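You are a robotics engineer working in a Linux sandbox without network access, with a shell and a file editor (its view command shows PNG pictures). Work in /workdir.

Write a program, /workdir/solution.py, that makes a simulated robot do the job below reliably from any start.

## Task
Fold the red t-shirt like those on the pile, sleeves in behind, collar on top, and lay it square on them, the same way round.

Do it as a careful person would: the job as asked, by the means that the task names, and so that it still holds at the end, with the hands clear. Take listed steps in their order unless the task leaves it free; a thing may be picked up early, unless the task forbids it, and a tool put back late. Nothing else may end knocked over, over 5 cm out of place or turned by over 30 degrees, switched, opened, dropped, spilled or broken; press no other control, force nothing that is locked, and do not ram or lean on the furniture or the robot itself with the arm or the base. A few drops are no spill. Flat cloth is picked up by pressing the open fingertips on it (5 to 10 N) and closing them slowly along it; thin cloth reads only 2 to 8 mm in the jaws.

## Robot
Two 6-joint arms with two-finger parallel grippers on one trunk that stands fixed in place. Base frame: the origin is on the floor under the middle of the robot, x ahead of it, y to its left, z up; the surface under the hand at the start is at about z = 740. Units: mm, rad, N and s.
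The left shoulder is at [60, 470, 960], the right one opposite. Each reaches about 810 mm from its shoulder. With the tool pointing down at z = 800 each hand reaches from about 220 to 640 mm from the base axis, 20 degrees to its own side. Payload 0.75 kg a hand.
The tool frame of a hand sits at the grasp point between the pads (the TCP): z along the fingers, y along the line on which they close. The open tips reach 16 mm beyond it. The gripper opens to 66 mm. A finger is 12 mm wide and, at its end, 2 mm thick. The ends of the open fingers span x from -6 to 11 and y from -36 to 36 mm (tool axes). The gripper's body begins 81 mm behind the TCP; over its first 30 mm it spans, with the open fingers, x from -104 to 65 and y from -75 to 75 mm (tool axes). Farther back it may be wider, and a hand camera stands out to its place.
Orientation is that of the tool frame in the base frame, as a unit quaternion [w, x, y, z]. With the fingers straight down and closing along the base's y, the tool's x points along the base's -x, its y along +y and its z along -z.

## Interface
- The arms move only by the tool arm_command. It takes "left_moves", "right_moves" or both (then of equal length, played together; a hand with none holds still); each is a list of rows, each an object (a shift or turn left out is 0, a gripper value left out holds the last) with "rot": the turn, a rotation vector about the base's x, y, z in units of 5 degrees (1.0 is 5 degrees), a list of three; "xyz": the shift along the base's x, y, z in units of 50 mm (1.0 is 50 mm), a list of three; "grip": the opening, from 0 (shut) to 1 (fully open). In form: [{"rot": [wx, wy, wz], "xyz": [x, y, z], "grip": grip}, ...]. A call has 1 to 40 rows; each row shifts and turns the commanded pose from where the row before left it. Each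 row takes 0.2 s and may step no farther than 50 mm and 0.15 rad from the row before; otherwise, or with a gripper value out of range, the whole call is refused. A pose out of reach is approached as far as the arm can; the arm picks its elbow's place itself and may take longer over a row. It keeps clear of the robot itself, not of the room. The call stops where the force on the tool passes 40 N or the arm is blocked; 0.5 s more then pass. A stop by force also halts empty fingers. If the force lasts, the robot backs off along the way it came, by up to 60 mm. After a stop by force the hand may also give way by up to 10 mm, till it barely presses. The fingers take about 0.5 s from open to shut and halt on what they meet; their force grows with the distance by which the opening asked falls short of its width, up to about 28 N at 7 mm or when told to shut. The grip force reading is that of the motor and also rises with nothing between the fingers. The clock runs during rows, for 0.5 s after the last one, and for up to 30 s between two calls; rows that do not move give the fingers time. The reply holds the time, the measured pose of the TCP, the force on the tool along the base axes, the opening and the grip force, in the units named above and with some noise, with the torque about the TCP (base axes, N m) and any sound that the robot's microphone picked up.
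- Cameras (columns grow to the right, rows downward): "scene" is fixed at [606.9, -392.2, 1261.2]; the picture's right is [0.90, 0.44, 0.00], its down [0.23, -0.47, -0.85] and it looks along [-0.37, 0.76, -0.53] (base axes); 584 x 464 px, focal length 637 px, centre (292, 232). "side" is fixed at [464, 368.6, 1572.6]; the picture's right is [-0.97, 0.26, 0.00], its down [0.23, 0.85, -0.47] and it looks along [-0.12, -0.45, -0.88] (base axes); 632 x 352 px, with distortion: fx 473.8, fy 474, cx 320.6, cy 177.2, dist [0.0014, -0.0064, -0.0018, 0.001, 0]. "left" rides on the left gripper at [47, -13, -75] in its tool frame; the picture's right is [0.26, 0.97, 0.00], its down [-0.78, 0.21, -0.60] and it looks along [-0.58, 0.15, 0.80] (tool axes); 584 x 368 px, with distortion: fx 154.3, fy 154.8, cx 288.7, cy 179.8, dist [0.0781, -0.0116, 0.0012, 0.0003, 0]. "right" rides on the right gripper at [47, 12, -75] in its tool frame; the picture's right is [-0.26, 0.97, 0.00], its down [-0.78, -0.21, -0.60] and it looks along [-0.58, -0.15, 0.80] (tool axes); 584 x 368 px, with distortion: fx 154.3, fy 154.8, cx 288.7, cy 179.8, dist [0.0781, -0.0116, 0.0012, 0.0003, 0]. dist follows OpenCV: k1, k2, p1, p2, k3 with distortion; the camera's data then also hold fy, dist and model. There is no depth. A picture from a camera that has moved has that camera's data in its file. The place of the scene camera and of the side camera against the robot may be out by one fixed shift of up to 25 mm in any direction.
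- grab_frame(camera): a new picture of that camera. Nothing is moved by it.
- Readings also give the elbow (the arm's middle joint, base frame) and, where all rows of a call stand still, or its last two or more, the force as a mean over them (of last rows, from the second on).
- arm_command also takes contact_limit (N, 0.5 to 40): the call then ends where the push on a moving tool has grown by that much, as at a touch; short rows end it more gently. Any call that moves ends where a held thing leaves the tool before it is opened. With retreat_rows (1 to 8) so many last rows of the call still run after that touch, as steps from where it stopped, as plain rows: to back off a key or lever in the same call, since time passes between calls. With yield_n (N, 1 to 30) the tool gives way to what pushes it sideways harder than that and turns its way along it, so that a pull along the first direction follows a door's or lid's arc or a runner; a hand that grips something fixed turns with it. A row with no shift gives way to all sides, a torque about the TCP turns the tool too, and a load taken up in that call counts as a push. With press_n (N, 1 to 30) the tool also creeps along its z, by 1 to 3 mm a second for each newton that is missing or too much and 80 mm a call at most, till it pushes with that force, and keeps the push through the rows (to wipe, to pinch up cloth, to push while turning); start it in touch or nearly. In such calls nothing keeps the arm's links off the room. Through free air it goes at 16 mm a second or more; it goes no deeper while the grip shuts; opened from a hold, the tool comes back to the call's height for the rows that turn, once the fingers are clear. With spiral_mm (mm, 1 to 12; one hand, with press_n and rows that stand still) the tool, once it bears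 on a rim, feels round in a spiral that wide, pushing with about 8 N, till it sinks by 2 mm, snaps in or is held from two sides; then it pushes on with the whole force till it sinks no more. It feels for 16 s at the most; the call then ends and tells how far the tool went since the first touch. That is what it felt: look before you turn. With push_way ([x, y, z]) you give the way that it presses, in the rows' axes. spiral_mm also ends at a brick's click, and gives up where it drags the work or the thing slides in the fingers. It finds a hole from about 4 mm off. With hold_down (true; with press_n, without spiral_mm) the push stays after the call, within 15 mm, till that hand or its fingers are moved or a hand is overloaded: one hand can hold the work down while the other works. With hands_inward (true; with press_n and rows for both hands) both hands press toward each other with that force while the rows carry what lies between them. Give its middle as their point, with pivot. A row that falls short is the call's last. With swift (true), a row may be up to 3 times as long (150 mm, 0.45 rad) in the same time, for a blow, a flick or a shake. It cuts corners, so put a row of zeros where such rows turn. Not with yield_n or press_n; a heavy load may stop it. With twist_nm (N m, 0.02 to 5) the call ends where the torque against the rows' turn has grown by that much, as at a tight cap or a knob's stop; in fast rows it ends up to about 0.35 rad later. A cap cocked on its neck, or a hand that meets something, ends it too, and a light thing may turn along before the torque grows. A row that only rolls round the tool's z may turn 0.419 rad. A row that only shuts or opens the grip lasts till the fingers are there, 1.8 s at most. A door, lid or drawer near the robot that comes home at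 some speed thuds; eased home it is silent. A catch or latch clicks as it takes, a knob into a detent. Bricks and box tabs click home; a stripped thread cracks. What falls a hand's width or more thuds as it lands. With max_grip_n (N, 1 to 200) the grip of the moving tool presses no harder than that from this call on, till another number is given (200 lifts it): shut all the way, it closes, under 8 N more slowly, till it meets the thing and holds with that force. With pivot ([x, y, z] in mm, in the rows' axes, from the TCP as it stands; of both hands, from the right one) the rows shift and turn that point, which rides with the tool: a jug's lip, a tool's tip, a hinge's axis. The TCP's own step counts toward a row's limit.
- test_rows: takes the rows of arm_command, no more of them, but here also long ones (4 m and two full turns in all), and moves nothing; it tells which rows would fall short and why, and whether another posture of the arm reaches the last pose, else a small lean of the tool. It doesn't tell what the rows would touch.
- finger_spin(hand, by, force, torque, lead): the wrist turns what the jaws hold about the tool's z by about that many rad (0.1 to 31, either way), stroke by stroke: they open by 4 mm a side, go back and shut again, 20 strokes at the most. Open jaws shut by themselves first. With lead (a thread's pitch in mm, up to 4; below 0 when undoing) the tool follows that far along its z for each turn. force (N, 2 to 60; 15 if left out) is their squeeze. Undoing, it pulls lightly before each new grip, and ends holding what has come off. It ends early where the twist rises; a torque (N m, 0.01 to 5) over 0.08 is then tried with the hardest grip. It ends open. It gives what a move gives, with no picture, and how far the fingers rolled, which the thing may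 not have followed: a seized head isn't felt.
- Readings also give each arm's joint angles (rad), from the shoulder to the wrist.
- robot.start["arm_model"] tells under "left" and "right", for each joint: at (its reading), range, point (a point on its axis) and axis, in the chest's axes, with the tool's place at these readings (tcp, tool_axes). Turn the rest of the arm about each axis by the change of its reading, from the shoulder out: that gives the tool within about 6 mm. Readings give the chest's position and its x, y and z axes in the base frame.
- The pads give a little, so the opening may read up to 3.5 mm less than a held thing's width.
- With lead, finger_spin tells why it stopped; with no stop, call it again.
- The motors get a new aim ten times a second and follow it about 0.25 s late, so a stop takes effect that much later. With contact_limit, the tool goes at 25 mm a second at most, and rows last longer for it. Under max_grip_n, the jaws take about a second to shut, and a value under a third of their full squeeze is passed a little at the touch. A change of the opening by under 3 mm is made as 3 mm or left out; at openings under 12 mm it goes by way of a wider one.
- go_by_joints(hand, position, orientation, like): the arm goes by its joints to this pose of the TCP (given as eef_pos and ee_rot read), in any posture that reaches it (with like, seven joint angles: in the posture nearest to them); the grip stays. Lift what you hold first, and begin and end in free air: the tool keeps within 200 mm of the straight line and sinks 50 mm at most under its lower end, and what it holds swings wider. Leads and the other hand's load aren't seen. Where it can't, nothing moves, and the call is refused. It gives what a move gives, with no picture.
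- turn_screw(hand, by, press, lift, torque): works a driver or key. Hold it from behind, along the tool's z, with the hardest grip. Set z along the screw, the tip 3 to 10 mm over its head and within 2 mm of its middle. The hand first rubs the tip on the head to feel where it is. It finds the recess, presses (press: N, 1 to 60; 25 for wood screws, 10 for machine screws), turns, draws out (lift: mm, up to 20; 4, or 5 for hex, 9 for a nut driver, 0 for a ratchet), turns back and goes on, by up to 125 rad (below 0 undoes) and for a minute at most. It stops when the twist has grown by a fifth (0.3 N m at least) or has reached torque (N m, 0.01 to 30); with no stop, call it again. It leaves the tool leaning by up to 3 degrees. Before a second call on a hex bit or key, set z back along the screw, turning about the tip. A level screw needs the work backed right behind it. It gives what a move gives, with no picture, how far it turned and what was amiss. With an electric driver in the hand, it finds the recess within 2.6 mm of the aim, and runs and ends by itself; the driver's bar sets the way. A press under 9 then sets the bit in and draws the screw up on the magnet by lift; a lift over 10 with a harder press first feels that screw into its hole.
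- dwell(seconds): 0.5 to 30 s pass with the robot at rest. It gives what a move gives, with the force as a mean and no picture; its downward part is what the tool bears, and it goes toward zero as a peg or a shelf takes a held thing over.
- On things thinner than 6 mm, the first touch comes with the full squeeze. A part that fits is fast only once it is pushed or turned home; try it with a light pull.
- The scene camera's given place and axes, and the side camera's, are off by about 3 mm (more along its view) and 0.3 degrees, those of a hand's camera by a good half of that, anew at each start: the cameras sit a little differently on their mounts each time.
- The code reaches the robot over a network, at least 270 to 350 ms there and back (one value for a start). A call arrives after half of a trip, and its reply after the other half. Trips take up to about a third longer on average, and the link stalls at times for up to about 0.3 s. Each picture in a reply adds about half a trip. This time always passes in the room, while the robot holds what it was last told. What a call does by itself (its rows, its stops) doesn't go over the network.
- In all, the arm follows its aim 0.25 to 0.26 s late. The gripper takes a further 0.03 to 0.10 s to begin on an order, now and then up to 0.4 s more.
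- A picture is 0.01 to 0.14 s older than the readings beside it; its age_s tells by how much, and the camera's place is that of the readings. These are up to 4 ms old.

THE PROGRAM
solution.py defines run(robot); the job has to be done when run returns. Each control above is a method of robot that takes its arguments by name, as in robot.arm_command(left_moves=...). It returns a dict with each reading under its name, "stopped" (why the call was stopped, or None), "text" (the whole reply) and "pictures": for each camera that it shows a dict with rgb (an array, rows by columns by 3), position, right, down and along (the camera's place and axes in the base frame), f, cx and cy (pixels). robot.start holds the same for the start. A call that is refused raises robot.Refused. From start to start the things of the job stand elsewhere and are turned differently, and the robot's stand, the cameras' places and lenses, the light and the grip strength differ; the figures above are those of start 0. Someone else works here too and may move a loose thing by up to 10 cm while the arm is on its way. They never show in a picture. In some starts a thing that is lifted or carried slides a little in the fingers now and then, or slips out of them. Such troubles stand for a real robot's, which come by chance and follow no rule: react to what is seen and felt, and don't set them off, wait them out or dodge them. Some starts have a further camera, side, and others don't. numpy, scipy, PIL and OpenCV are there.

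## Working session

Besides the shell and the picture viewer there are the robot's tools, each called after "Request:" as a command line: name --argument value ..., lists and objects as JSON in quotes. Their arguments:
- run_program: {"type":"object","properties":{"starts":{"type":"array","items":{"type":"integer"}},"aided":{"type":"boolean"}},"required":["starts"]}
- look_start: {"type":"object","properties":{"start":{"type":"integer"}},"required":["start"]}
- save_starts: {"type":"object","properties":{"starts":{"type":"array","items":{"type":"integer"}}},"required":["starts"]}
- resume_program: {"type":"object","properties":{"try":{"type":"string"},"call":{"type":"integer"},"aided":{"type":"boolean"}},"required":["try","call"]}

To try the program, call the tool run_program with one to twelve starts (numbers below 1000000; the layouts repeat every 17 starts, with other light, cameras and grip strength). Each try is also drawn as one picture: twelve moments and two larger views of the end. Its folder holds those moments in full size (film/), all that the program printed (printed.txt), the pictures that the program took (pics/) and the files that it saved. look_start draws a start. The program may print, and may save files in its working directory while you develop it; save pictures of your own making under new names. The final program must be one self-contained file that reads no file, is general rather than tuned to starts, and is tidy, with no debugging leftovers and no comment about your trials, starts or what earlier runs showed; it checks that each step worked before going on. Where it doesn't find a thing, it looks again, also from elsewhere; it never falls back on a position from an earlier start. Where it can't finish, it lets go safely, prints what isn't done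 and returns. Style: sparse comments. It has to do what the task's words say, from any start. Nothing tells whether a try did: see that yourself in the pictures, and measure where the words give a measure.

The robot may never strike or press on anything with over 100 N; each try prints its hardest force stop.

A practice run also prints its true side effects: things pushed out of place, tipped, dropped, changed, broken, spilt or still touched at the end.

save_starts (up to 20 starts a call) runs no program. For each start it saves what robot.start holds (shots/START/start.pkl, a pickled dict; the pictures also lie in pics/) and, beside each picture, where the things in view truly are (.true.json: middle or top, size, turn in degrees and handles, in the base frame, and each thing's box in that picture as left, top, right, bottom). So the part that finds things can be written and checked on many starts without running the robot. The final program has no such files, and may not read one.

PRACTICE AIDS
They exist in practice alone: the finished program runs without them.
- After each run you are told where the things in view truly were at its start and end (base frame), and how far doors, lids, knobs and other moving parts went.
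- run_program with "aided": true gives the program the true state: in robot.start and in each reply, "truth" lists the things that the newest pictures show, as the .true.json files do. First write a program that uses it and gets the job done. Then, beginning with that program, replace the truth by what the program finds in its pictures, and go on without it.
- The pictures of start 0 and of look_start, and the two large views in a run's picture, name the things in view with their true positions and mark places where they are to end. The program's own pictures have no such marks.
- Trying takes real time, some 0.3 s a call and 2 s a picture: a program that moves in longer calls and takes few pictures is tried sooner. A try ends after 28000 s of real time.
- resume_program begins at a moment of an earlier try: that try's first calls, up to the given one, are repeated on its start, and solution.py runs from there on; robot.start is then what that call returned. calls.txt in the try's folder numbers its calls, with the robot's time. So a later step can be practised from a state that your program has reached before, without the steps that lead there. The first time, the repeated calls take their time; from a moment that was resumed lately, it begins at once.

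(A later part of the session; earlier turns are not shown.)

```bash
cd /workdir; cat p_job.py
```

```text
PRESS = TABLE + 12
TOUCH = TABLE + 26
DOWN = dict(push_way=[0, 0, -1])
LOOKS = ({'left': pose((430, 420), 1130, -90, (0, -25)), 'right': pose((400, -250), 1130, 90, (0, 25))},
         {'left': pose((330, 300), 1130, -20, (-12, -12)), 'right': pose((330, -170), 1130, 20, (-8, 10))},
         {'left': pose((480, 330), 1080, -60, (5, -10)), 'right': pose((430, -200), 1080, 60, (10, 15))})
# Where the shirt has to lie for each fold so that both hands reach it, and by how much it may be off.
STATIONS = (((445, 75, 89), (35, 25, 9)), ((400, 75, 89), (75, 55, 20)), ((468, 50, 0), (45, 40, 18)))


class Job:
    def __init__(self, robot):
        self.robot = robot
        self.arms = Arms(robot)
        self.eyes = Eyes()
        self.scene = None
        self.shirt = None
        self.folds = 0

    def view(self, camera):
        picture = self.robot.grab_frame(camera=camera)['pictures'][camera]
        return View(camera, picture, self.arms.wrist(camera) if camera in HANDS else None)

    def shoot(self, poses):
        self.arms.travel(poses, opening=0., rest=4)
        views = [self.view(camera) for camera in [*poses, 'scene']]
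        self.scene = views[-1]
        if self.shirt is not None:
            self.eyes.register(views)
        return views

    def disturbed(self):
        """True if bare table shows where there was cloth at the last look."""
        cloth = cv2.erode(self.scene.cloth, disc(9))
        gone = (cloth & self.view('scene').bare).sum()
        LOG('  gone', gone, cloth.sum())
        return gone > max(.04 * cloth.sum(), 300)

    def pile_looks(self):
        x, y = (450, 550) if self.eyes.pile is None else self.eyes.pile[:2]
        return [{'left': pose((x + dx, y + dy), z, yaw)} for dx, dy, z, yaw in
                ((-30, 15, 1165, -90), (0, -20, 1120, 0), (10, -110, 1080, 40))]

    def survey(self):
        """Finds the table, the flat shirt and the pile."""
        views = self.shoot({**LOOKS[0], **self.pile_looks()[0]})
        for poses in LOOKS:
            views += self.shoot(poses)[:2]
            if self.eyes.calibrate(views):
                shirt, (seen, match, _) = self.eyes.find_shirt(views, np.r_[[0.] * 4, [100.] * 6], 0, 180, np.inf, True)
                if seen > .8 and match > .9:
                    self.shirt = shirt
                    trace_shirt(self, 'survey', seen, match, _)
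                    return self.locate_pile(views)
        raise Unfinished('no shirt is seen lying flat')

    def locate_pile(self, views=()):
        views = list(views)
        for k in range(0 if views else 1, 4):
            if k:
                views += self.shoot(self.pile_looks()[k - 1])
            pile, (seen, match, _) = self.eyes.find_pile(views, shirt_outline(self.shirt, self.folds))
            trace_pile(self, pile, seen, match)
            if match > .85:
                self.eyes.pile = pile
                if seen > .93 or k == 3:
                    return
        raise Unfinished('the pile is not seen')

    def locate_shirt(self, expected=None, folded=0):
        """Finds the shirt as it should be after the last step or, failing that, as it was before."""
        guesses = [(self.shirt, self.folds)]
        if expected is not None:
            guesses.insert(0, (expected, self.folds + folded))
        views = []
        for poses in LOOKS:
            views += self.shoot(poses)
            found = []
            for guess, self.folds in guesses:
                self.shirt, (seen, match, spill) = self.eyes.find_shirt(views, guess, self.folds, *(
                    (30, 160) if poses is LOOKS[0] else (60, 400)))
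                trace_shirt(self, 'look', seen, match, spill)
                if seen > .9 and match > .93 and spill < 25:
                    return
                found.append((match * min(seen / .7, 1) - spill / 600, self.shirt, self.folds))
        score, self.shirt, self.folds = max(found, key=lambda f: f[0])
        if score < .75:
            raise Unfinished('the shirt has rumpled')

    def press_points(self, goal):
        """A spot on the cloth for each hand that stays in its reach all the way to the goal."""
        inset, span, reach = (70, 120, 680) if self.folds == 2 else (40, 180, 590)
        grid = np.mgrid[-220:221:10, -160:161:10].reshape(2, -1).T.astype(float)
        depth = -outside(to_base(grid, self.shirt), shirt_outline(self.shirt, self.folds))
        grid = grid[depth > min(inset, depth.max() - 8)]
        halfway = (self.shirt[:3] + goal) / 2
        points = {}
        for hand in HANDS:
            far = np.max([np.linalg.norm(to_base(grid, p) - SHOULDER[hand][:2], axis=1)
                          for p in (self.shirt, halfway, goal)], 0)
            wish = SIDE[hand] * span * way(0 if self.folds == 2 else 80 - halfway[2])
            points[hand] = grid[np.argmin(np.linalg.norm(grid - wish, axis=1) + 3 * np.maximum(far - reach, 0))]
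        return points

    def slide(self, station):
        """Presses the fingertips on the cloth and carries it over the table."""
        start = self.shirt[:3]
        goal = np.r_[station[:2], start[2] + np.clip(1.05 * wrap(station[2] - start[2]), -105, 105)]
        points = self.press_points(goal)
        strip = self.folds == 2
        yaws = {'left': 0, 'right': 0} if strip else {'left': -90, 'right': 50}

        def hands(t, z):
            p = start + t * (goal - start) + np.sin(np.pi * t) * np.array([0 if strip else 12, 8, 0])
            return {h: pose(to_base(points[h], p), z, yaws[h] + (t - .5) * (goal - start)[2]) for h in HANDS}

        self.arms.hover(hands(0, TABLE + 90), 33. if strip else 53.)
        if self.disturbed():
            return self.locate_shirt()
        if self.arms.move([hands(0, PRESS)], 200):
            press = dict(press_n=7, wait=3, **DOWN) if strip else {}
            self.arms.move([hands(t, PRESS) for t in np.linspace(0, 1, 9)[1:]], 130, **press)
        self.arms.move([self.arms.shifted(HANDS, 90 * UP)], 200)
        self.locate_shirt(np.r_[goal, self.shirt[3:]])

    def pinch(self, spots, opening, least):
        """Pinches the cloth up at these poses, again where a hand got less than `least`. False if it has been moved."""
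        arms = self.arms
        arms.hover({h: q + np.r_[75 * UP, 0, 0, 0] for h, q in spots.items()}, opening)
        if self.disturbed():
            return False
        hands = list(spots)
        for attempt in range(4):
            arms.move([{h: spots[h] for h in hands}], 200, opening)
            for _ in range(4):
                steps = int(max(arms.width(h) for h in hands) / T['pstep']) + 1
                rows = {h: [(arms.aim[h] - np.r_[.2 * (k + 1) * UP, 0, 0, 0], w) for k, w in enumerate(
                    [None, None, *np.linspace(arms.width(h), 0, steps + 1)[1:], 0, 0, 0])] for h in hands}
                if arms.play(rows, press_n=6 + attempt, **DOWN) and all(arms.width(h) < 16 for h in hands):
                    break
            hands = [h for h in hands if not (least if attempt < 2 else 1.5) < arms.width(h) < 16]
            if not hands:
                return True
            opening = min(opening + 10, OPEN)
            arms.move([arms.shifted(hands, 8 * UP)], 100, 12.)
            arms.move([arms.shifted(hands, 45 * UP)], 100, 26.)
            arms.move([arms.shifted(hands, 0 * UP)], 100, opening)
        raise Unfinished('the fingers get no hold of the cloth')

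    def fold_side(self):
        """Lifts the shirt along the fold line till side and sleeve hang, and lays it down over them."""
        side, (hem, top), back, over = ((1, T['w1'], T['back1'], T['over1']), (-1, T['w2'], 135, T['over2']))[self.folds]
        ends = to_base([(448 - MIDDLE, side * top), (22 - MIDDLE, side * hem)], self.shirt)
        along = heading(ends[0] - ends[1])
        out = side * way(along + 90)

        def hands(s, z, taut=4):
            return {h: pose(p + s * out + SIDE[h] * taut * way(along), z, along - 90 - 90 * SIDE[h])
                    for h, p in zip(HANDS, ends)}

        if not self.pinch(hands(0, PRESS, 0), 46., 1.5):
            return self.locate_shirt()
        lift = [hands(-back * share, TOUCH + z) for share, z in ((.08, 59), (.4, 137), (1, 180))]
        lay = [hands(-back * .6, TOUCH + 94), hands(over * .3 - back * .25, TOUCH + 38), hands(over, TOUCH + 18)]
        if self.arms.carry(lift, 200, retreat=1):
            self.arms.carry(lay, 160)
        self.arms.let_go(HANDS)
        expected = self.shirt.copy()
        expected[:2] += (over + 10) * out
        expected[4 + 3 * self.folds:7 + 3 * self.folds] = np.linspace(hem, top, 3)
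        self.locate_shirt(expected, 1)

    def fold_across(self):
        """Lifts the strip by its middle and lays it down, the hem half first."""
        s = self.shirt
        CUT = T['cut']
        left, right = (np.interp(CUT, np.linspace(s[3], 440, 3), w) for w in (s[4:7], s[7:10]))
        middle = to_base((CUT - MIDDLE, (left - right) / 2), s)
        half = T['half']
        # The hands lean apart so that their bodies clear each other.
        splay = np.interp(half, [28, 35, 45, 55], [34, 29, 24, 19])

        def hands(p, z, turn, lean, taut=T['xtaut'], roll=T['xroll']):
            return {h: pose(p + SIDE[h] * (half + taut + roll * .25) * way(turn + 90), z, turn + 90 * SIDE[h],
                            lean * way(turn) - SIDE[h] * (splay + roll) * way(turn + 90)) for h in HANDS}

        if not self.pinch(hands(middle, PRESS, s[2], 0, 0, 0), T['xop'], 3.7):
            return self.locate_shirt()
        stops = [hands(middle + (20, 0), TABLE + 130, s[2], 10), hands(middle + (75, -20), TABLE + 220, 0, 27)]
        stops += [hands(np.array([x, 8]), TABLE + z, 0, lean, roll=T['xroll'] * k) for x, z, lean, k in
                  ((632, 272 + T['xdz'], 45, 1), (565, 248 + T['xdz'], 39, 1), (483, 214 + T['xdz'], 29, 1),
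                   (413, 148, 16, .6), (365, 60, 5, 0))]
        self.arms.carry(stops, T['xspeed'], retreat=.4)
        self.arms.let_go(HANDS)
        self.locate_shirt(np.r_[338, 6, 0, CUT, s[4:]], 1)

    def fold_edge(self):
        """The middle of the folded shirt's near edge, and its heading."""
        s = self.shirt
        skew = np.degrees((s[6] - s[9] - s[4] + s[7]) / 2 / (470 - s[3]))
        return np.r_[to_base((s[3] - MIDDLE, (s[4] + s[5] - s[7] - s[8]) / 4), s), s[2] + skew]

    def scoop(self):
        """Runs a fingertip in under the near edge and shuts on all layers. False if the shirt has been moved."""
        edge = self.fold_edge()
        lean, second = T['scoop']
        last, rise = second + 33 * np.cos(np.radians(lean)), 33 * np.sin(np.radians(lean))

        def hand(depth, opening, z=TABLE + 3):
            return by_fingertip(pose(to_base((depth, 0), edge), z, edge[2] - 90, lean * way(edge[2])), opening)

        for first in (-12, -20, -20):
            self.arms.hover({'left': hand(first, OPEN, TABLE + 80)}, OPEN)
            if first == -12 and self.disturbed():
                return False
            self.arms.move([{'left': hand(first, OPEN)}], 200)
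            rows = [(hand(d, OPEN), OPEN) for d in np.r_[[first] * 3, np.arange(first, second + 1, 4.)]]
            if self.arms.play({'left': rows}, press_n=2, **DOWN):
                self.arms.play({'left': [(hand(second + (last - second) * t, OPEN * (1 - t), TABLE + 3 + rise * t),
                                          OPEN * (1 - t)) for t in np.r_[np.linspace(0, 1, 8)[1:], 1]]})
                if self.arms.width('left') > 3.5:
                    return True
            self.arms.move([self.arms.shifted(['left'], 6 * UP)], 100, 55.)
            self.arms.move([{'left': hand(first - 5, OPEN, TABLE + 20)}], 100, OPEN)
        raise Unfinished('the fingers get no hold of the folded shirt')

    def over_pile(self, u, z, lean, v=0.):
        """The fingertips at `u` beyond the pile's middle, leaned no more than the wrist allows there."""
        pile = self.eyes.pile
        tip = to_base((u, v + T['endv']), pile)
        lean = min(lean, np.interp(np.linalg.norm(tip - SHOULDER['left'][:2]), [150, 300, 450], [5, 18, 42]), 9 + z / 6)
        return {'left': by_fingertip(pose(tip, PILE_TOP + z, pile[2] - 90, lean * way(pile[2])))}

    def lay_on_pile(self):
        """Lifts the folded shirt till it hangs, and lays it down from the pile's far side to the near one."""
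        arms, edge, lean, end, low = self.arms, self.fold_edge(), T['hang'], T['endu'], T['endz']
        lift = [{'left': by_fingertip(pose(to_base((u, 0), edge), TABLE + z, edge[2] - 90, l * way(edge[2])))}
                for u, z, l in ((62, 90, 48), (105, 180, (48 + lean) / 2), (150, 255, lean))]
        if arms.carry(lift, 200, retreat=1):
            trace_snap(self, ('scene', 'side', 'right'))
            if arms.carry([self.over_pile(180, 222, lean, -170), self.over_pile(185, 212, lean)], T['cspeed']):
                trace_snap(self, ('scene', 'side'))
                if arms.carry([self.over_pile(end + u, z, lean) for u, z in
                               ((215, 190), (130, 145), (48, 75), (12, low + 12), (0, low))], T['lspeed']):
                    trace_snap(self, ('scene', 'side'))
                    # The opening fingers tip the raised edge outward as they leave it.
                    return arms.play({'left': [(self.over_pile(end - u, max(18 + z, low + z / 2), 13)['left'], opening)
                                               for u, z, opening in ((4, 1, 16), (10, 2, 28), (15, 5, 36), (19, 12, 36),
                                                                     (24, 22, 36), (30, 34, 36), (33, 50, 36), (26, 75, 36))]})
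        arms.let_go(['left'], OPEN)

    def pat(self):
        pile = self.eyes.pile
        for u in T['pats']:
            above, on = ({'left': pose(to_base((u, 0), pile), PILE_TOP + z, pile[2])} for z in (95, 20))
            self.arms.travel(above, OPEN)
            self.arms.move([on], 150)
        self.arms.move([above])

    def push(self, point, shift, ground):
        """Drags the folded shirt by the open fingertips; `ground` is the height of what it lies on."""
        yaw = wrap(2 * (heading(shift) - 60)) / 2 - 30
        lean = np.array([0, 6.])
        self.arms.travel({'left': pose(point, ground + 95, yaw, lean)}, OPEN)
        self.arms.move([{'left': pose(point, ground + 24, yaw, lean)}], 150)
        shift = shift * (1 + 9 / np.linalg.norm(shift))
        self.arms.move([{'left': pose(point + shift, ground + 24, yaw, lean)}], 50, wait=3, rest=2, press_n=4, **DOWN)
        self.arms.move([self.arms.shifted(['left'], np.r_[-8 * way(heading(shift)), 80])])

    def offset_on_pile(self):
        """How far the shirt lies off the pile's middle, in the pile's axes. None if it is not on it."""
        views = []
        for poses in self.pile_looks():
            views += self.shoot(poses)
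            over = self.eyes.overhang(views)
            trace_end(self, views, over)
            if over is not None:
                break
        else:
            raise Unfinished('the pile is not seen')
        if over.max() > 150 or self.eyes.stray(views) > 200:
            return None
        over = np.maximum(over, 0)
        return over[:2] - over[2:]

    def stack(self):
        for _ in range(4):
            self.locate_pile()
            edge = self.fold_edge()
            if edge[0] < 322:
                self.push(to_base((135, 0), edge), np.array([345 - edge[0], 20]), TABLE)
            elif self.scoop():
                self.lay_on_pile()
                self.pat()
                offset = self.offset_on_pile()
                if offset is not None:
                    return self.square_up(offset)
            self.locate_shirt()
        raise Unfinished('the shirt is folded but not on the pile')

    def square_up(self, offset):
        pile = self.eyes.pile
        if T['nudge']:
            self.push(to_base(-np.array(T['nudge']) / 2, pile), to_base(T['nudge'], pile) - pile[:2], PILE_TOP)
            offset = self.offset_on_pile()
        for _ in range(3):
            if offset is None or np.abs(offset).max() < 22:
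                break
            self.push(to_base(np.clip(offset / 2, -60, 60), pile), to_base(-offset, pile) - pile[:2], PILE_TOP)
            offset = self.offset_on_pile()
        if offset is None or np.abs(offset).max() > 25:
            raise Unfinished('the shirt does not lie square on the pile')

    def work(self):
        self.survey()
        for _ in range(14):
            if self.folds == 3:
                return self.stack()
            station, slack = np.array(STATIONS[self.folds], float)
            off = self.shirt[:3] - station
            if (np.abs(np.r_[off[:2], wrap(off[2])]) > slack).any():
                self.slide(station)
            elif self.folds < 2:
                self.fold_side()
            else:
                self.fold_across()
        raise Unfinished('the shirt is not folded')


def run(robot):
    trace_start(robot)
    job = Job(robot)
    try:
        job.work()
    except Unfinished as why:
        job.arms.withdraw()
        print('Not done:', why)
        LOG('NOT DONE', why)
```

```bash
cd /workdir; cat p_head.py p_arms.py
```

```text
import cv2
import numpy as np
from scipy.spatial.transform import Rotation as Rot, Slerp

TABLE = 740.
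HANDS = ('left', 'right')
UP = np.array([0., 0., 1.])


def way(deg):
    return np.array([np.cos(np.radians(deg)), np.sin(np.radians(deg))])


def heading(d):
    return np.degrees(np.arctan2(d[1], d[0]))


def wrap(deg):
    return (deg + 180) % 360 - 180


def at(p, z):
    return np.array([p[0], p[1], z], float)


def to_base(points, pose):
    """pose is x, y, heading; points are (along, to the left)."""
    return np.asarray(points, float) @ np.array([way(pose[2]), way(pose[2] + 90)]) + pose[:2]


def to_own(points, pose):
    return (np.asarray(points, float) - pose[:2]) @ np.array([way(pose[2]), way(pose[2] + 90)]).T


SHOULDER = {'left': np.array([60., 470., 960.]), 'right': np.array([60., -470., 960.])}
SIDE = {'left': 1, 'right': -1}
OPEN = 66.


class Unfinished(Exception):
    pass


def pose(p, z, yaw, lean=(0., 0.)):
    """Fingers down and closing across `yaw`; `lean` is the way that they point, in degrees."""
    return np.r_[p[0], p[1], z, yaw, lean]


def rotation(q):
    return (Rot.from_rotvec([q[5], -q[4], 0], degrees=True) * Rot.from_euler('z', q[3], degrees=True)
            * Rot.from_quat([0, 1, 0, 0]))


def by_fingertip(q, opening=0.):
    """The pose that has the tip of the finger on the tool's -y side where q has the TCP."""
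    return q - np.r_[rotation(q).apply([0, -opening / 2 - 1, 16]), 0, 0, 0]


def stretch(hand, q):
    return np.linalg.norm(q[:3] - rotation(q).apply([0, 0, 200]) - SHOULDER[hand])


def in_reach(hand, q):
    """The pose, leaned outward as far as the arm needs it."""
    q = q.copy()
    while stretch(hand, q) > 592 and np.hypot(*q[4:]) < 50:
        q[4:] += way(heading(q[:3] - SHOULDER[hand]))
    return q


class Arms:
    def __init__(self, robot):
        self.robot = robot
        self.reply = robot.start
        self.aim = {h: self.read(h) for h in HANDS}

    def read(self, hand, near_yaw=0.):
        turn = Rot.from_quat(np.roll(self.reply[hand + '_ee_rot'], -1))
        z = turn.apply(UP)
        lean = np.degrees(np.arctan2(np.hypot(*z[:2]), -z[2])) * way(heading(z))
        rest = turn.inv() * rotation(np.r_[0, 0, 0, near_yaw, lean])
        return np.r_[self.reply[hand + '_eef_pos'], near_yaw + rest.as_rotvec(degrees=True)[2], lean]

    def wrist(self, hand):
        """The TCP, and the axes of the link before the last joint: the readings' error is steady in these."""
        model = self.robot.start['arm_model'][hand]
        roll = self.reply[hand + '_joint angles'][-1] * np.sign(np.dot(model['axis'][-1], model['tool_axes'][2]))
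        return self.read(hand)[:3], (rotation(self.read(hand)) * Rot.from_euler('z', -roll)).as_matrix().T

    def width(self, hand):
        return self.reply[hand + '_gripper_width']

    def settle(self, hands):
        """Counts the next rows from where the hands are read, which makes up for sag and creep."""
        for hand in hands:
            self.aim[hand] = self.read(hand, self.aim[hand][3])

    def play(self, paths, **options):
        """paths: hand -> list of (pose, opening or None). False if the robot stopped on the way."""
        for first in range(0, max(map(len, paths.values())), 40):
            moves = {}
            for hand, path in paths.items():
                rows = moves[hand + '_moves'] = []
                for q, opening in path[first:first + 40]:
                    turn = rotation(q) * rotation(self.aim[hand]).inv()
                    rows.append({'xyz': ((q - self.aim[hand])[:3] / 50).tolist(),
                                 'rot': (turn.as_rotvec(degrees=True) / 5).tolist()})
                    if opening is not None:
                        rows[-1]['grip'] = float(opening / OPEN)
                    self.aim[hand] = q
            try:
                self.reply = self.robot.arm_command(**moves, **options)
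            except self.robot.Refused as why:
                self.reply = {**self.robot.dwell(seconds=.5), 'stopped': str(why)}
            trace_move(self, paths)
            if self.reply.get('stopped') or 'press_n' in options:
                self.settle(paths)
            if self.reply.get('stopped'):
                return False
        return True

    def move(self, stops, speed=240., opening=None, wait=0, rest=0, late=0., **options):
        """stops: list of {hand: pose}; the hands pass them together, easing in and out."""
        lines = {h: np.array([self.aim[h]] + [in_reach(h, s[h]) for s in stops]) for h in stops[0]}
        legs = np.max([np.maximum(np.linalg.norm(d[:, :3], axis=1) / speed, np.linalg.norm(d[:, 3:], axis=1) / 40)
                       for d in (np.diff(line, axis=0) for line in lines.values())], 0)
        clock = np.r_[0, np.cumsum(legs + 1e-4)]
        count = int(np.ceil(clock[-1] / .2)) + 2
        pace = np.minimum(np.minimum(np.arange(count), np.arange(count)[::-1]) + .5, 2)
        times = np.r_[np.zeros(wait), np.cumsum(pace) / pace.sum(), np.ones(rest)] * clock[-1]
        return self.play({h: [(np.array([np.interp(t, clock, c) for c in line.T]),
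                               opening if t >= late * clock[-1] else None) for t in times]
                          for h, line in lines.items()}, **options)

    def carry(self, stops, speed, retreat=0.):
        """Moves held cloth. If it slips out within the first `retreat` of the way, the hands go back. True if held."""
        hands = list(stops[0])
        line = [self.shifted(hands, 0 * UP)] + stops
        passed = 0
        for _ in range(3):
            through = self.move(line[passed + 1:], speed)
            held = all(self.width(h) > 1.2 for h in hands)
            if through:
                break
            points = np.array([stop['left'][:3] for stop in line[passed:]])
            gaps = np.linalg.norm(points - self.aim['left'][:3], axis=1)
            passed += np.argmin(gaps[:-1] + gaps[1:] - np.linalg.norm(np.diff(points, axis=0), axis=1))
            if not held and passed < retreat * len(stops):
                self.move(line[passed::-1], 150)
                break
        return held

    def shifted(self, hands, shift):
        return {h: self.aim[h] + np.r_[shift, 0, 0, 0] for h in hands}

    def travel(self, goal, opening=None, rest=0):
        """Through free air, clear of the pile."""
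        high = lambda q, z: np.r_[q[:2], max(q[2], z), q[3:]]
        stops = [{h: high(self.aim[h], TABLE + 115) for h in goal}, {h: high(goal[h], TABLE + 115) for h in goal}, goal]
        for _ in range(2):
            if self.move(stops, opening=opening, rest=rest, late=.6):
                return
        raise Unfinished('the arm is blocked on its way')

    def hover(self, goal, opening):
        self.travel(goal, opening)
        self.settle(goal)

    def let_go(self, hands, opening=26.):
        self.play({h: [(self.aim[h] + np.r_[0, 0, dz, 0, 0, 0], opening) for dz in (.5, 1, 1)] for h in hands})
        self.move([self.shifted(hands, 70 * UP)])

    def withdraw(self):
        """Sets down what is still held and takes the hands clear."""
        holding = [h for h in HANDS if 1.2 < self.width(h) < 14]
        if holding:
            self.move([{h: np.r_[self.aim[h][:2], TABLE + 30, self.aim[h][3:]] for h in holding}], 100, contact_limit=15)
            self.let_go(holding, 40.)
        self.move([{h: np.r_[q[:2], max(q[2], TABLE + 200), q[3:]] for h, q in self.aim.items()}])
```

```bash
cd /workdir; cat p_seg.py p_view.py p_shape.py p_eyes.py
```

```text
def disc(n):
    return cv2.getStructuringElement(cv2.MORPH_ELLIPSE, (n, n))


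def filled(mask, least):
    out = np.zeros_like(mask)
    for c in cv2.findContours(mask, cv2.RETR_EXTERNAL, cv2.CHAIN_APPROX_NONE)[0]:
        if cv2.contourArea(c) >= least:
            cv2.drawContours(out, [c], 0, 1, -1)
    return out


def segment(rgb):
    """Masks of red cloth, of the print on it and of the bare table."""
    f = cv2.GaussianBlur(rgb.astype('f4'), (0, 0), .7) + 6
    hue = np.dstack([np.log(f[..., 0] / f[..., 1]), np.log(f[..., 1] / f[..., 2])])
    a, b = hue[..., 0], hue[..., 1]
    lit = f.max(2) > 40
    seed = cv2.morphologyEx((lit & (a - b > .33) & (a > .33)).astype('u1'), cv2.MORPH_OPEN, disc(5))
    none = np.zeros_like(seed)
    if seed.sum() < 200:
        return none, none, none
    red = np.median(hue[seed > 0], 0)
    ring = (cv2.dilate(seed, disc(31)) > cv2.dilate(filled(seed, 0), disc(7))) & lit & (b > red[1] + .14)
    if ring.sum() < 100:
        return none, none, none
    wood = np.median(hue[ring], 0)
    share = (hue - wood) @ (red - wood) / ((red - wood) @ (red - wood))
    cloth = cv2.morphologyEx((lit & (share > .5)).astype('u1'), cv2.MORPH_OPEN, disc(3))
    whole = filled(cloth, 150)
    woody = lit & (a + b > wood.sum() - .2) & (b > wood[1] - .13)
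    pale = (f[..., 1] > 1.5 * np.median(f[..., 1][seed > 0])) & (share < .5)
    enclosed = cv2.morphologyEx(whole, cv2.MORPH_CLOSE, disc(25)) > 0
    cream = cv2.morphologyEx((enclosed & pale & ~woody).astype('u1'), cv2.MORPH_OPEN, disc(3))
    whole = filled(whole | cream, 150)
    ink = whole & pale
    bare = cv2.morphologyEx((woody & (whole == 0)).astype('u1'), cv2.MORPH_OPEN, disc(3))
    count, label = cv2.connectedComponents(cv2.morphologyEx(bare | whole, cv2.MORPH_CLOSE, disc(5)))
    bare &= np.isin(label, label[cv2.erode(seed, disc(5)) > 0]).astype('u1')
    return whole, ink, bare


def border(mask, keep, step=4):
    """Points of the mask's outline where `keep` holds, away from the picture's rim."""
    out = [np.zeros((0, 2))]
    for c in cv2.findContours(mask, cv2.RETR_EXTERNAL, cv2.CHAIN_APPROX_NONE)[0]:
        c = c[:, 0]
        if len(c) > 40:
            t = (np.roll(c, -3, 0) - np.roll(c, 3, 0)).astype(float)
            normal = np.c_[-t[:, 1], t[:, 0]] / (np.hypot(*t.T)[:, None] + 1e-9)
            ok = keep[c[:, 1], c[:, 0]] & (c > 2).all(1) & (c < np.array(mask.shape[::-1]) - 3).all(1)
            out.append((c + .5 * normal)[ok][::step])
    return np.vstack(out)


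def outside(points, polygon):
    """Signed distance from an anticlockwise polygon, positive outside."""
    e = np.roll(polygon, -1, 0) - polygon
    x, y = points[:, :1] - polygon[:, 0], points[:, 1:] - polygon[:, 1]
    t = np.clip((x * e[:, 0] + y * e[:, 1]) / ((e * e).sum(1) + 1e-9), 0, 1)
    dist = np.sqrt(((x - t * e[:, 0]) ** 2 + (y - t * e[:, 1]) ** 2).min(1))
    crossed = ((y < 0) != (y < e[:, 1])) & ((x * e[:, 1] - y * e[:, 0]) * e[:, 1] < 0)
    return np.where(crossed.sum(1) % 2, -dist, dist)


class View:
    """One picture as rays. `slip` corrects its pose: a turn (degrees) about the mount's pivot and axes, and a shift."""

    def __init__(self, camera, picture, mount=None):
        self.camera = camera
        self.origin = np.array(picture['position'], float)
        u, _, v = np.linalg.svd([picture['right'], picture['down'], picture['along']])
        self.axes = u @ v
        self.pivot, self.mount_axes = mount or (self.origin, self.axes)
        f = picture['f']
        self.lens = np.array([[f, 0, picture['cx']], [0, picture.get('fy', f), picture['cy']], [0, 0, 1.]])
        self.dist = np.array(picture.get('dist', [0] * 5), float)
        self.slip = np.zeros(6)
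        self.cloth, self.ink, self.bare = segment(np.asarray(picture['rgb']))
        step = 4 if camera in HANDS else 7
        self.edge = self.rays(border(self.cloth, cv2.dilate(self.bare, disc(7)) > 0, step))
        top = cv2.morphologyEx(self.bare | self.cloth, cv2.MORPH_CLOSE, disc(5))
        rim = self.rays(border(top, cv2.dilate(self.cloth, disc(9)) == 0, step))
        if len(rim) > 10:
            flat = lambda d: (d @ self.axes.T)[:, :2] / (d @ self.axes[2])[:, None] * f
            every = flat(self.rays(border(top, np.ones_like(top, bool), 1))).astype('f4')
            rim = rim[outside(flat(rim), cv2.convexHull(every)[:, 0].astype(float)) > -5]
        self.rim = rim[rim[:, 2] < -.25]

    def rays(self, pixels):
        if not len(pixels):
            return np.zeros((0, 3))
        n = cv2.undistortPointsIter(pixels.reshape(-1, 1, 2).astype(float), self.lens, self.dist,
                                    None, None, (cv2.TERM_CRITERIA_COUNT, 25, 0))[:, 0]
        d = np.c_[n, np.ones(len(n))] @ self.axes
        return d / np.linalg.norm(d, axis=1)[:, None]

    def corrected(self, slip):
        turn = Rot.from_rotvec(np.radians(slip[:3]) @ self.mount_axes).as_matrix()
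        return turn, self.pivot + turn @ (self.origin - self.pivot) + slip[3:]

    def land(self, rays, z, slip=None):
        turn, o = self.corrected(self.slip if slip is None else slip)
        d = rays @ turn.T
        return o[:2] + d[:, :2] * ((z - o[2]) / np.minimum(d[:, 2], -.02))[:, None]

    def scale(self, rays):
        """Pixels to the millimetre where these rays land."""
        return min(self.lens[0, 0], 250) * np.abs(rays[:, 2]) ** 1.5 / (self.origin[2] - TABLE)

    def miss(self, rays, polygon, heights, slip=None):
        """By how many pixels the rays pass outside the polygon, drawn up between these heights."""
        return np.min([outside(self.land(rays, z, slip), polygon) for z in heights], 0) * self.scale(rays)

    def sample(self, image, points, z):
        """The image at these places; 0 where they are out of sight."""
        turn, o = self.corrected(self.slip)
        d = (np.dstack([points, np.full(points.shape[:2], z)]) - o) @ turn @ self.axes.T
        x, y = (d[..., i] / np.maximum(d[..., 2], 1e-3) for i in (0, 1))
        r = np.minimum(x * x + y * y, 6)
        k1, k2, p1, p2, k3 = self.dist
        s = 1 + r * (k1 + r * (k2 + r * k3))
        u = (x * s + 2 * p1 * x * y + p2 * (r + 2 * x * x)) * self.lens[0, 0] + self.lens[0, 2]
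        v = (y * s + 2 * p2 * x * y + p1 * (r + 2 * y * y)) * self.lens[1, 1] + self.lens[1, 2]
        return cv2.remap(image.astype('f4'), np.where(r < 5.5, u, -9).astype('f4'), v.astype('f4'), cv2.INTER_LINEAR)


def solve(values, priors, terms, widths):
    """Robust Gauss-Newton. values: name -> array; priors: name -> (mean, spread); terms: (function, names)."""
    index, size = {}, 0
    for name in priors:
        index[name] = np.arange(size, size + len(values[name]))
        size += len(values[name])
    for width in widths:
        lhs, rhs = np.zeros((size, size)), np.zeros(size)
        for name, (mean, spread) in priors.items():
            weight = 1 / np.asarray(spread, float) ** 2
            lhs[index[name], index[name]] += weight
            rhs[index[name]] += weight * (mean - values[name])
        for function, names in terms:
            args = [values[n] for n in names]
            r = function(*args)
            free = [(i, j) for i, n in enumerate(names) if n in priors for j in range(len(args[i]))]
            if not len(r) or not free:
                continue
            slope = np.array([function(*args[:i], args[i] + .05 * np.eye(len(args[i]))[j], *args[i + 1:]) - r
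                              for i, j in free]) / .05
            where = np.array([index[names[i]][j] for i, j in free])
            weighted = slope / (1 + (r / width) ** 2) ** 2 / max(width, 2) ** 2
            lhs[np.ix_(where, where)] += weighted @ slope.T
            rhs[where] -= weighted @ r
        step = np.linalg.solve(lhs, rhs)
        for name in priors:
            values[name] = values[name] + step[index[name]]
    return values


# Half of the flat shirt's outline: along from the hem, and across from the centre line.
HALF = np.array([(0, 179), (290, 179), (275, 218), (376, 280), (449, 153), (480, 70), (492, 58), (480, 32),
                 (476, 0)], float)
MIDDLE = 240.
FOLDED = (230., 205.)
PILE_TOP = TABLE + 42
FLAT = (TABLE + 3,)


def shirt_outline(shape, folds):
    """shape: pose of the middle, where the near end lies, and three half widths of each folded side."""
    sides = []
    for widths, folded in ((shape[4:7], folds > 0), (shape[7:10], folds > 1)):
        side = HALF
        if folded:
            shoulder = np.interp(widths[2], HALF[5:2:-1, 1], HALF[5:2:-1, 0])
            side = np.vstack([np.c_[np.linspace(shape[3], shoulder, 3), widths], HALF[5:]])
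        sides.append(side - (MIDDLE, 0))
    return to_base(np.vstack([sides[1] * (1, -1), sides[0][-2::-1]]), shape)


def pile_outline(shape):
    """shape: pose, length, width."""
    a, b = shape[3] / 2, shape[4] / 2
    half = np.array([(-a, b - 12), (0, b), (a - 25, b), (a, b - 15)])
    return to_base(np.vstack([half * (1, -1), half[::-1]]), shape)


def table_outline(t):
    """t: near, far, right and left edge, and the turn."""
    return to_base([(t[0], t[2]), (t[1], t[2]), (t[1], t[3]), (t[0], t[3])], np.array([0, 0, t[4]]))


class Chart:
    """The views merged from above: cloth counts 1, bare table -1, what is unseen 0."""
    CELL = 5.

    def __init__(self, views, table, z):
        self.corner = table_outline(table).min(0) - 40
        x, y = (np.arange(a, b + 40, self.CELL) for a, b in zip(self.corner, table_outline(table).max(0)))
        self.points = np.dstack(np.meshgrid(x, y, indexing='ij'))
        cloth = sum(v.sample(v.cloth, self.points, z) for v in views)
        bare = sum(v.sample(v.bare, self.points, z) for v in views)
        self.value = ((cloth - bare) / np.maximum(cloth + bare, 1)).astype('f4')
        self.ink = sum(v.sample(v.ink, self.points, z) for v in views) / np.maximum(cloth, 1)

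    def fill(self, polygon, size, corner):
        mask = np.zeros(size, 'u1')
        cv2.fillPoly(mask, [np.round((polygon - corner)[:, ::-1] / self.CELL * 8).astype('i4')], 1, shift=3)
        return mask

    def mask(self, polygon):
        return self.fill(polygon, self.value.shape, self.corner)

    def clear(self, polygon):
        self.value[cv2.dilate(self.mask(polygon), disc(7)) > 0] *= 0

    def search(self, outline, shape, turns, radius):
        """The shape, shifted and turned to where it matches best."""
        best, found = -np.inf, shape
        far = np.linalg.norm(self.points - shape[:2], axis=2) > radius
        for turn in turns:
            polygon = outline(np.r_[0, 0, shape[2] + turn, shape[3:]])
            n = int(np.abs(polygon).max() / self.CELL) + 7
            inside = self.fill(polygon, (2 * n + 1, 2 * n + 1), -n * self.CELL)
            score = cv2.filter2D(self.value, -1, 2. * inside - cv2.dilate(inside, disc(11)),
                                 borderType=cv2.BORDER_CONSTANT)
            score[far] = -np.inf
            k = np.unravel_index(score.argmax(), score.shape)
            if score[k] > best:
                best, found = score[k], np.r_[self.points[k], shape[2] + turn, shape[3:]]
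        return found

    def check(self, polygon):
        """The share of the polygon that was seen, the share of that which is cloth, and cloth around it (cm2)."""
        mask = self.mask(polygon)
        inside = self.value[mask > 0]
        seen = np.abs(inside) > .3
        around = cv2.dilate(mask, disc(31)) > cv2.dilate(mask, disc(7))
        return (seen.mean(), (inside > .3).sum() / max(seen.sum(), 1),
                (self.value[around] > .6).sum() * self.CELL ** 2 / 100)


class Eyes:
    """Corrects each picture's pose by the table's edges, and fits outlines to the cloth."""

    def __init__(self):
        self.mounts = {}
        self.table = None
        self.pile = None

    def adjust(self, views, things, widths, first=False):
        """things: name -> (shape, spread, outline, heights). Returns the fitted shapes."""
        values, priors, terms = {'table': self.table}, {}, []
        if first:
            priors['table'] = self.table, [200, 200, 200, 200, 5]
        for name, (shape, spread, _, _) in things.items():
            values[name], priors[name] = shape, (shape, spread)
        for i, view in enumerate(views):
            on_hand = view.camera in HANDS
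            mount = values[view.camera] = self.mounts.setdefault(view.camera, np.zeros(6))
            if first:
                priors[view.camera] = 0, np.repeat([3.5, 2.5] if on_hand else [.25, 12], 3)
            values[i], priors[i] = view.slip - mount, (0, np.repeat([.7, 2] if on_hand else [.03, .3], 3))
            top = table_outline(self.table)
            rim = view.rim[view.miss(view.rim, top, [TABLE - 20]) > view.miss(view.rim, top, [TABLE])]
            terms.append((lambda m, s, t, v=view, r=rim: v.miss(r, table_outline(t), [TABLE], m + s),
                          [view.camera, i, 'table']))
            for name, (shape, _, outline, heights) in things.items():
                rays = view.edge[np.abs(view.miss(view.edge, outline(shape), heights)) < 45 * view.scale(view.edge)]
                terms.append((lambda m, s, x, v=view, r=rays, o=outline, h=heights: v.miss(r, o(x), h, m + s),
                              [view.camera, i, name]))
        solve(values, priors, terms, widths)
        self.table = values['table']
        for i, view in enumerate(views):
            self.mounts[view.camera] = values[view.camera]
            view.slip = values[view.camera] + values[i]
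        return [values[name] for name in things]

    def calibrate(self, views):
        rim = np.vstack([v.land(v.rim, TABLE) for v in views])
        if len(rim) < 60:
            return False
        self.table = np.r_[np.percentile(rim, [6, 94], axis=0).T.ravel(), 0]
        self.adjust(views, {}, [40, 30, 20, 15, 10], first=True)
        self.adjust(views, {}, [10, 6, 4, 3, 2], first=True)
        return True

    def register(self, views):
        for view in views:
            view.slip = self.mounts.get(view.camera, np.zeros(6))
        self.adjust(views, {}, [8, 4, 2])

    def find_shirt(self, views, guess, folds, turn=30, radius=160, first=False):
        """The fitted shape, and Chart.check of it."""
        heights = FLAT if folds == 0 else (TABLE + 4, TABLE + (9 if folds < 3 else 26))
        outline = lambda shape: shirt_outline(shape, folds)
        chart = Chart(views, self.table, np.mean(heights))
        if self.pile is not None:
            chart.clear(pile_outline(self.pile))
        shape = chart.search(outline, guess, np.arange(-turn, turn + 1, 5), radius)
        spread = [50, 50, 10, 25 if folds == 3 else 3 if folds else .01] + [20] * 6
        shape, = self.adjust(views, {'shirt': (shape, spread, outline, heights)}, [16, 12, 8, 6, 4, 3, 3], first)
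        return shape, chart.check(outline(shape))

    def find_pile(self, views, shirt):
        """The pile's shape, headed to its collar, and Chart.check of it. `shirt` is a polygon to leave out."""
        chart = Chart(views, self.table, PILE_TOP - 15)
        chart.clear(shirt)
        shape = np.r_[0, 0, 0, FOLDED]
        shape = chart.search(pile_outline, shape, np.arange(-90, 90, 6), np.inf)
        # The print runs lengthwise and lies away from the collar.
        chart.ink = Chart(views, self.table, PILE_TOP).ink * chart.mask(pile_outline(shape))
        if chart.ink.sum() < 10:
            return shape, (0, 0, 0)
        offset = to_own(np.average(chart.points.reshape(-1, 2), 0, chart.ink.ravel()), shape)
        shape[2] = wrap(shape[2] + 90 * np.round(heading(-offset) / 90))
        shape, = self.adjust(views, {'pile': (shape, [50, 50, 10, 8, 8], pile_outline, (TABLE + 10, PILE_TOP - 10))},
                             [8, 5, 4, 3, 2, 2])
        return shape, chart.check(pile_outline(shape))

    def overhang(self, views):
        """By how much cloth passes the pile's far, left, near and right side. None if a side is out of sight."""
        points = np.vstack([to_own(v.land(v.edge, PILE_TOP + 10), self.pile) for v in views if v.camera in HANDS])
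        half = self.pile[3:5] / 2
        over = []
        for axis, sign in ((0, 1), (1, 1), (0, -1), (1, -1)):
            out = sign * points[:, axis] - half[axis]
            out = out[(out > -40) & (out < 260) & (np.abs(points[:, 1 - axis]) < half[1 - axis] - 30)]
            if len(out) < 4:
                return None
            over.append(np.median(out))
        return np.array(over)

    def stray(self, views):
        """The area of cloth on the table that is well away from the pile (cm2)."""
        chart = Chart(views, self.table, TABLE + 20)
        chart.clear(pile_outline(self.pile + np.r_[0, 0, 0, 160, 160]))
        return (chart.value > .6).sum() * chart.CELL ** 2 / 100
```

```bash
cd /workdir; diff old_job_017.py p_job.py | head -230; cat oc.py stage.py endv.py hang.py; ls runs | tail -40
```

```text
8c8
< STATIONS = (((445, 75, 89), (35, 25, 9)), ((420, 75, 89), (75, 55, 20)), ((465, 60, 0), (45, 40, 18)))
---
> STATIONS = (((445, 75, 89), (35, 25, 9)), ((400, 75, 89), (75, 55, 20)), ((468, 50, 0), (45, 40, 18)))
152c152
<         side, (hem, top), back, over = ((1, T['w1'], 150, 20), (-1, T['w2'], 135, 0))[self.folds]
---
>         side, (hem, top), back, over = ((1, T['w1'], T['back1'], T['over1']), (-1, T['w2'], 135, T['over2']))[self.folds]
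189,192c189,192
<         stops = [hands(middle + (20, 0), TABLE + 130, s[2], 10), hands(middle + (65, 0), TABLE + 220, 0, 25)]
<         stops += [hands(np.array([x, 40]), TABLE + z, 0, lean, roll=T['xroll'] * k) for x, z, lean, k in
<                   ((585, 272 + T['xdz'], 42, 1), (505, 248 + T['xdz'], 36, 1), (420, 214 + T['xdz'], 26, 1),
<                    (350, 148, 13, .6), (302, 60, 2, 0))]
---
>         stops = [hands(middle + (20, 0), TABLE + 130, s[2], 10), hands(middle + (75, -20), TABLE + 220, 0, 27)]
>         stops += [hands(np.array([x, 8]), TABLE + z, 0, lean, roll=T['xroll'] * k) for x, z, lean, k in
>                   ((632, 272 + T['xdz'], 45, 1), (565, 248 + T['xdz'], 39, 1), (483, 214 + T['xdz'], 29, 1),
>                    (413, 148, 16, .6), (365, 60, 5, 0))]
195c195
<         self.locate_shirt(np.r_[275, 38, 0, CUT, s[4:]], 1)
---
>         self.locate_shirt(np.r_[338, 6, 0, CUT, s[4:]], 1)
197,198c197,198
<     def scoop(self):
<         """Runs a fingertip in under the folded shirt's left edge and shuts on all layers. False if it has been moved."""
---
>     def fold_edge(self):
>         """The middle of the folded shirt's near edge, and its heading."""
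200,204c200,207
<         u = (s[3] + 486) / 2 + T['ahead']
<         edge = to_base((u - MIDDLE, np.interp(u, np.linspace(s[3], 460, 3), s[4:7])), s)
<         turn = s[2] + np.degrees((s[6] - s[9] - s[4] + s[7]) / 2 / (470 - s[3]))
<         across = way(turn + 90)
<         lean, second, last, rise = T['scoop']
---
>         skew = np.degrees((s[6] - s[9] - s[4] + s[7]) / 2 / (470 - s[3]))
>         return np.r_[to_base((s[3] - MIDDLE, (s[4] + s[5] - s[7] - s[8]) / 4), s), s[2] + skew]
> 
>     def scoop(self):
>         """Runs a fingertip in under the near edge and shuts on all layers. False if the shirt has been moved."""
>         edge = self.fold_edge()
>         lean, second = T['scoop']
>         last, rise = second + 33 * np.cos(np.radians(lean)), 33 * np.sin(np.radians(lean))
207,208c210
<             q = pose(edge - depth * across, z, turn, -lean * across)
<             return by_fingertip(q, opening)
---
>             return by_fingertip(pose(to_base((depth, 0), edge), z, edge[2] - 90, lean * way(edge[2])), opening)
210c212
<         for first in (-12, -24, -36):
---
>         for first in (-12, -20, -20):
219c221
<                 if self.arms.width('left') > 5:
---
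>                 if self.arms.width('left') > 3.5:
222c224
<             self.arms.move([{'left': hand(first - 15, OPEN, TABLE + 20)}], 100, OPEN)
---
>             self.arms.move([{'left': hand(first - 5, OPEN, TABLE + 20)}], 100, OPEN)
225,231c227,232
<     def over_pile(self, v, z, lean):
<         """The fingertips at `v` to the left of the pile's middle, leaned so that the wrist stays off the wall."""
<         pile, table = self.eyes.pile, self.eyes.table
<         tip = to_base((T['ahead'] + T['endu'], v), pile)
<         room = table[3] - to_own(tip, np.r_[0, 0, table[4]])[1]
<         least = np.degrees(np.arcsin(np.clip(max((118 - room) / 216, (101 - room) / 100), -.9, .6)))
<         return {'left': by_fingertip(pose(tip, PILE_TOP + z, pile[2], max(lean, least) * way(pile[2] + 90)))}
---
>     def over_pile(self, u, z, lean, v=0.):
>         """The fingertips at `u` beyond the pile's middle, leaned no more than the wrist allows there."""
>         pile = self.eyes.pile
>         tip = to_base((u, v + T['endv']), pile)
>         lean = min(lean, np.interp(np.linalg.norm(tip - SHOULDER['left'][:2]), [150, 300, 450], [5, 18, 42]), 9 + z / 6)
>         return {'left': by_fingertip(pose(tip, PILE_TOP + z, pile[2] - 90, lean * way(pile[2])))}
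234,248c235,250
<         """Draws the folded shirt to the pile, lifts its corners clear of the edge and lays it down."""
<         arms, lean, high, low = self.arms, T['carry'], T['high'], T['endz']
<         end = (self.shirt[5] + self.shirt[8]) / 2 - T['grip']
<         stops = [arms.shifted(['left'], (0, 15, 15))]
<         if to_own(arms.aim['left'][:2], self.eyes.pile)[1] < -320:
<             stops.append(self.over_pile(-270, 5, -20))
<         stops += [self.over_pile(v, high * share, lean * k) for v, share, k in ((-190, .5, .5), (-125, .95, 1), (-60, 1, 1))]
<         stops += [self.over_pile(end + v, low + (high - low) * share, lean * k) for v, share, k in
<                   ((-62, .82, 1), (-30, .47, .6), (-8, .13, .2), (0, 0, 0))]
<         if not arms.carry(stops, T['cspeed']):
<             return arms.let_go(['left'], OPEN)
<         # The opening fingers tip the upright edge outward as they rise.
<         arms.play({'left': [(self.over_pile(end + v, max(18 + z, low + z / 2), 0)['left'], opening) for v, z, opening in
<                             ((4, 1, 16), (10, 2, 28), (15, 5, 36), (19, 12, 36), (24, 22, 36), (30, 34, 36),
<                              (33, 50, 36), (26, 75, 36))]})
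---
>         """Lifts the folded shirt till it hangs, and lays it down from the pile's far side to the near one."""
>         arms, edge, lean, end, low = self.arms, self.fold_edge(), T['hang'], T['endu'], T['endz']
>         lift = [{'left': by_fingertip(pose(to_base((u, 0), edge), TABLE + z, edge[2] - 90, l * way(edge[2])))}
>                 for u, z, l in ((62, 90, 48), (105, 180, (48 + lean) / 2), (150, 255, lean))]
>         if arms.carry(lift, 200, retreat=1):
>             trace_snap(self, ('scene', 'side', 'right'))
>             if arms.carry([self.over_pile(180, 222, lean, -170), self.over_pile(185, 212, lean)], T['cspeed']):
>                 trace_snap(self, ('scene', 'side'))
>                 if arms.carry([self.over_pile(end + u, z, lean) for u, z in
>                                ((215, 190), (130, 145), (48, 75), (12, low + 12), (0, low))], T['lspeed']):
>                     trace_snap(self, ('scene', 'side'))
>                     # The opening fingers tip the raised edge outward as they leave it.
>                     return arms.play({'left': [(self.over_pile(end - u, max(18 + z, low + z / 2), 13)['left'], opening)
>                                                for u, z, opening in ((4, 1, 16), (10, 2, 28), (15, 5, 36), (19, 12, 36),
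>                                                                      (24, 22, 36), (30, 34, 36), (33, 50, 36), (26, 75, 36))]})
>         arms.let_go(['left'], OPEN)
252,254c254,255
<         for v in T['pats']:
<             above, on = ({'left': pose(to_base((0, v), pile), PILE_TOP + z, pile[2] - 90, 5 * way(pile[2] + 90))}
<                          for z in (95, 20))
---
>         for u in T['pats']:
>             above, on = ({'left': pose(to_base((u, 0), pile), PILE_TOP + z, pile[2])} for z in (95, 20))
288,291c289,291
<             middle = shirt_outline(self.shirt, 3).mean(0)
<             gap = -to_own(middle, self.eyes.pile)[1]
<             if gap < 360:
<                 self.push(middle, (gap - 400) * way(self.eyes.pile[2] + 90), TABLE)
---
>             edge = self.fold_edge()
>             if edge[0] < 322:
>                 self.push(to_base((135, 0), edge), np.array([345 - edge[0], 20]), TABLE)
import sys,re,glob,numpy as np
np.set_printoptions(suppress=True,precision=0,linewidth=220)
run=int(sys.argv[1])
for d in sorted(glob.glob(f'runs/{run:03d}_start*'),key=lambda d:int(d.split('start')[1])):
    L=open(d+'/log.txt').read().split('\n');print('==',d.split('start')[1],L[0].split('{')[-1].split('}')[0].replace("'",'').replace(' ',''));tag=None;out={};p0=None;tp=None
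    for l in L:
        if 'NOT DONE' in l or ('stopped' in l and 'pinch' not in l): print('   !',l[:170])
        if "TRUTH {'name': 'folded" in l:
            t=eval(l[8:])
            if t['centre'][2]>765: tp=np.r_[t['centre'][:2],t['yaw']+90];p0=tp if p0 is None else p0
        if l.startswith('PILE'): pile=np.array(l.split('[')[1].split(']')[0].split(),float)
        if l.startswith('SHIRT'):
            fr=np.array(l.split('[')[1].split(']')[0].split(),float);tag='f'+l.split()[2]
            if tag<'f2': tag=None
        if 'trace_end' in l: tag='end';fr=tp if tp is not None else pile;ov=l[16:]
        if tag and "TRUTH {'name': 'red" in l:
            t=eval(l[8:]);a=np.radians(fr[2]);R=np.array([[np.cos(a),np.sin(a)],[-np.sin(a),np.cos(a)]])
            o=lambda c:np.c_[(np.array(c)[:,:2]-fr[:2])@R.T,np.array(c)[:,2]-740].round().astype(int)
            c=o(t['own_corners']);b=np.array(sorted(o(t['corners']).tolist()));n=sorted(b[:2].tolist(),key=lambda q:-q[1]);f=sorted(b[2:].tolist(),key=lambda q:-q[1]);k=o([t['neck']])[0]
            s=f"hem {c[0,1]:4d}{c[1,1]:4d} slv {c[2,1]:4d}{c[3,1]:4d} near {n[0][1]:4d}{n[1][1]:5d} ={n[0][1]-n[1][1]} far {f[0][1]:4d}{f[1][1]:5d} ={f[0][1]-f[1][1]}"
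            if tag!='f2': s+=f" | u near {n[0][0]} {n[1][0]} far {f[0][0]} {f[1][0]} hem {c[0,0]} {c[1,0]} neck {k[0]},{k[1]} top {t['top_z']-740:.0f} zmin {min(c[:,2].min(),b[:,2].min())}"
            if tag=='end': s+=f" pile {tp-p0 if tp is not None else ''}{ov}"
            out[tag+('2' if tag=='end' and 'end' in out else '')]=s;tag=None
    for k,s in out.items(): print('  ',k.ljust(4),s)
import sys,glob,cv2,numpy as np
from mont import mont
# stage.py run starts|all pattern cols width [last]
run,ss,pat,cols,w=sys.argv[1:6]
ds=sorted(glob.glob(f'runs/{int(run):03d}_start*'),key=lambda d:int(d.split('start')[1])) if ss=='all' else [f'runs/{int(run):03d}_start{s}' for s in ss.split(',')]
fs=[]
for d in ds:
    for p in pat.split(','):
        p,*i=p.split(':');g=sorted(glob.glob(f'{d}/m*_{p}.png'))
        if i: fs+=[g[int(i[0])] if g else None]
        else: fs+=g
mont([f or np.zeros((50,50,3),'u1') for f in fs],'v/a.png',int(cols),int(w),labels=[f.split('start')[1][:-4] if f else '' for f in fs])
import sys,glob,re,os,cv2,numpy as np
from vis import *
from mont import mont
# endv.py run : close-ups of the last side and scene pictures around the pile
run=int(sys.argv[1]);ims=[];lab=[];N=330
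for d in sorted(glob.glob(f'runs/{run:03d}_start*'),key=lambda d:int(d.split('start')[1])):
    L=[l for l in open(d+'/log.txt') if l.startswith('PILE')]
    x,y=[float(t) for t in L[-1].split('[')[1].split(']')[0].split()[:2]]
    for cam in ('left','side','scene'):
        P=sorted(glob.glob(f'{d}/pics/*_{cam}.png'))
        if not P: ims.append(np.zeros((N,N,3),'u1'));lab.append('');continue
        g=P[-1];p=load(g);C=np.array([x,y,785],float);u,v=proj(p,C);R=p['f']*175/np.linalg.norm(C-p['position'])
        M=np.array([[2*R/N,0,u-R],[0,2*R/N,v-R]],float);ims.append(cv2.warpAffine(p['rgb'][...,::-1].copy(),M,(N,N),flags=cv2.INTER_CUBIC|cv2.WARP_INVERSE_MAP));lab.append(d.split('start')[1]+' '+cam)
mont(ims,'v/a.png',6,N,lab)
import sys,glob,re,os,cv2,numpy as np
from vis import *
from mont import mont
# hang.py run starts : pictures taken during the carry
run=int(sys.argv[1]);ims=[];lab=[];N=int(sys.argv[4]) if len(sys.argv)>4 else 300;K=[int(k) for k in sys.argv[3].split(',')]
for d in sorted(glob.glob(f'runs/{run:03d}_start*'),key=lambda d:int(d.split('start')[1])):
    s=d.split('start')[1]
    if sys.argv[2]!='all' and s not in sys.argv[2].split(','): continue
    L=[l for l in open(d+'/log.txt') if l.startswith('  lay_on')]
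    calls=[l.split() for l in open(d+'/calls.txt') if l[0].isdigit()]
    P=sorted(glob.glob(f'{d}/pics/*.png'));P=[p for p in P if not os.path.basename(p).startswith('000')]
    G=[float(c[1]) for c in calls if c[3]=='grab_frame']
    for k in K:
        l=L[k];t=float(re.search(r't=(\S+)',l)[1]);C=np.array(re.search(r'l \[(.*?)\]',l)[1].split(),float)
        C=C-[0,0,110] if C[2]>900 else C+[100,0,-20]
        idx=[i for i,g in enumerate(G) if g>t][:3 if k==0 else 2]
        for i in idx:
            p=load(P[i]);u,v=proj(p,C);R=p['f']*190/np.linalg.norm(C-p['position'])
            M=np.array([[2*R/N,0,u-R],[0,2*R/N,v-R]],float);ims.append(cv2.warpAffine(p['rgb'][...,::-1].copy(),M,(N,N),flags=cv2.INTER_CUBIC|cv2.WARP_INVERSE_MAP));lab.append(f'{s} {k} '+os.path.basename(P[i]))
mont(ims,'v/a.png',6,N,lab)
015_start6
015_start7
015_start8
015_start9
016_start0
016_start1
016_start11
016_start12
016_start2
016_start3
016_start4
016_start5
016_start6
016_start7
016_start8
016_start9
017_start0
017_start1
017_start11
017_start12
017_start2
017_start3
017_start4
017_start5
017_start6
017_start7
017_start8
017_start9
018_start0
018_start1
018_start10
018_start13
018_start14
018_start15
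018_start16
018_start2
018_start3
018_start4
018_start7
018_start8
```

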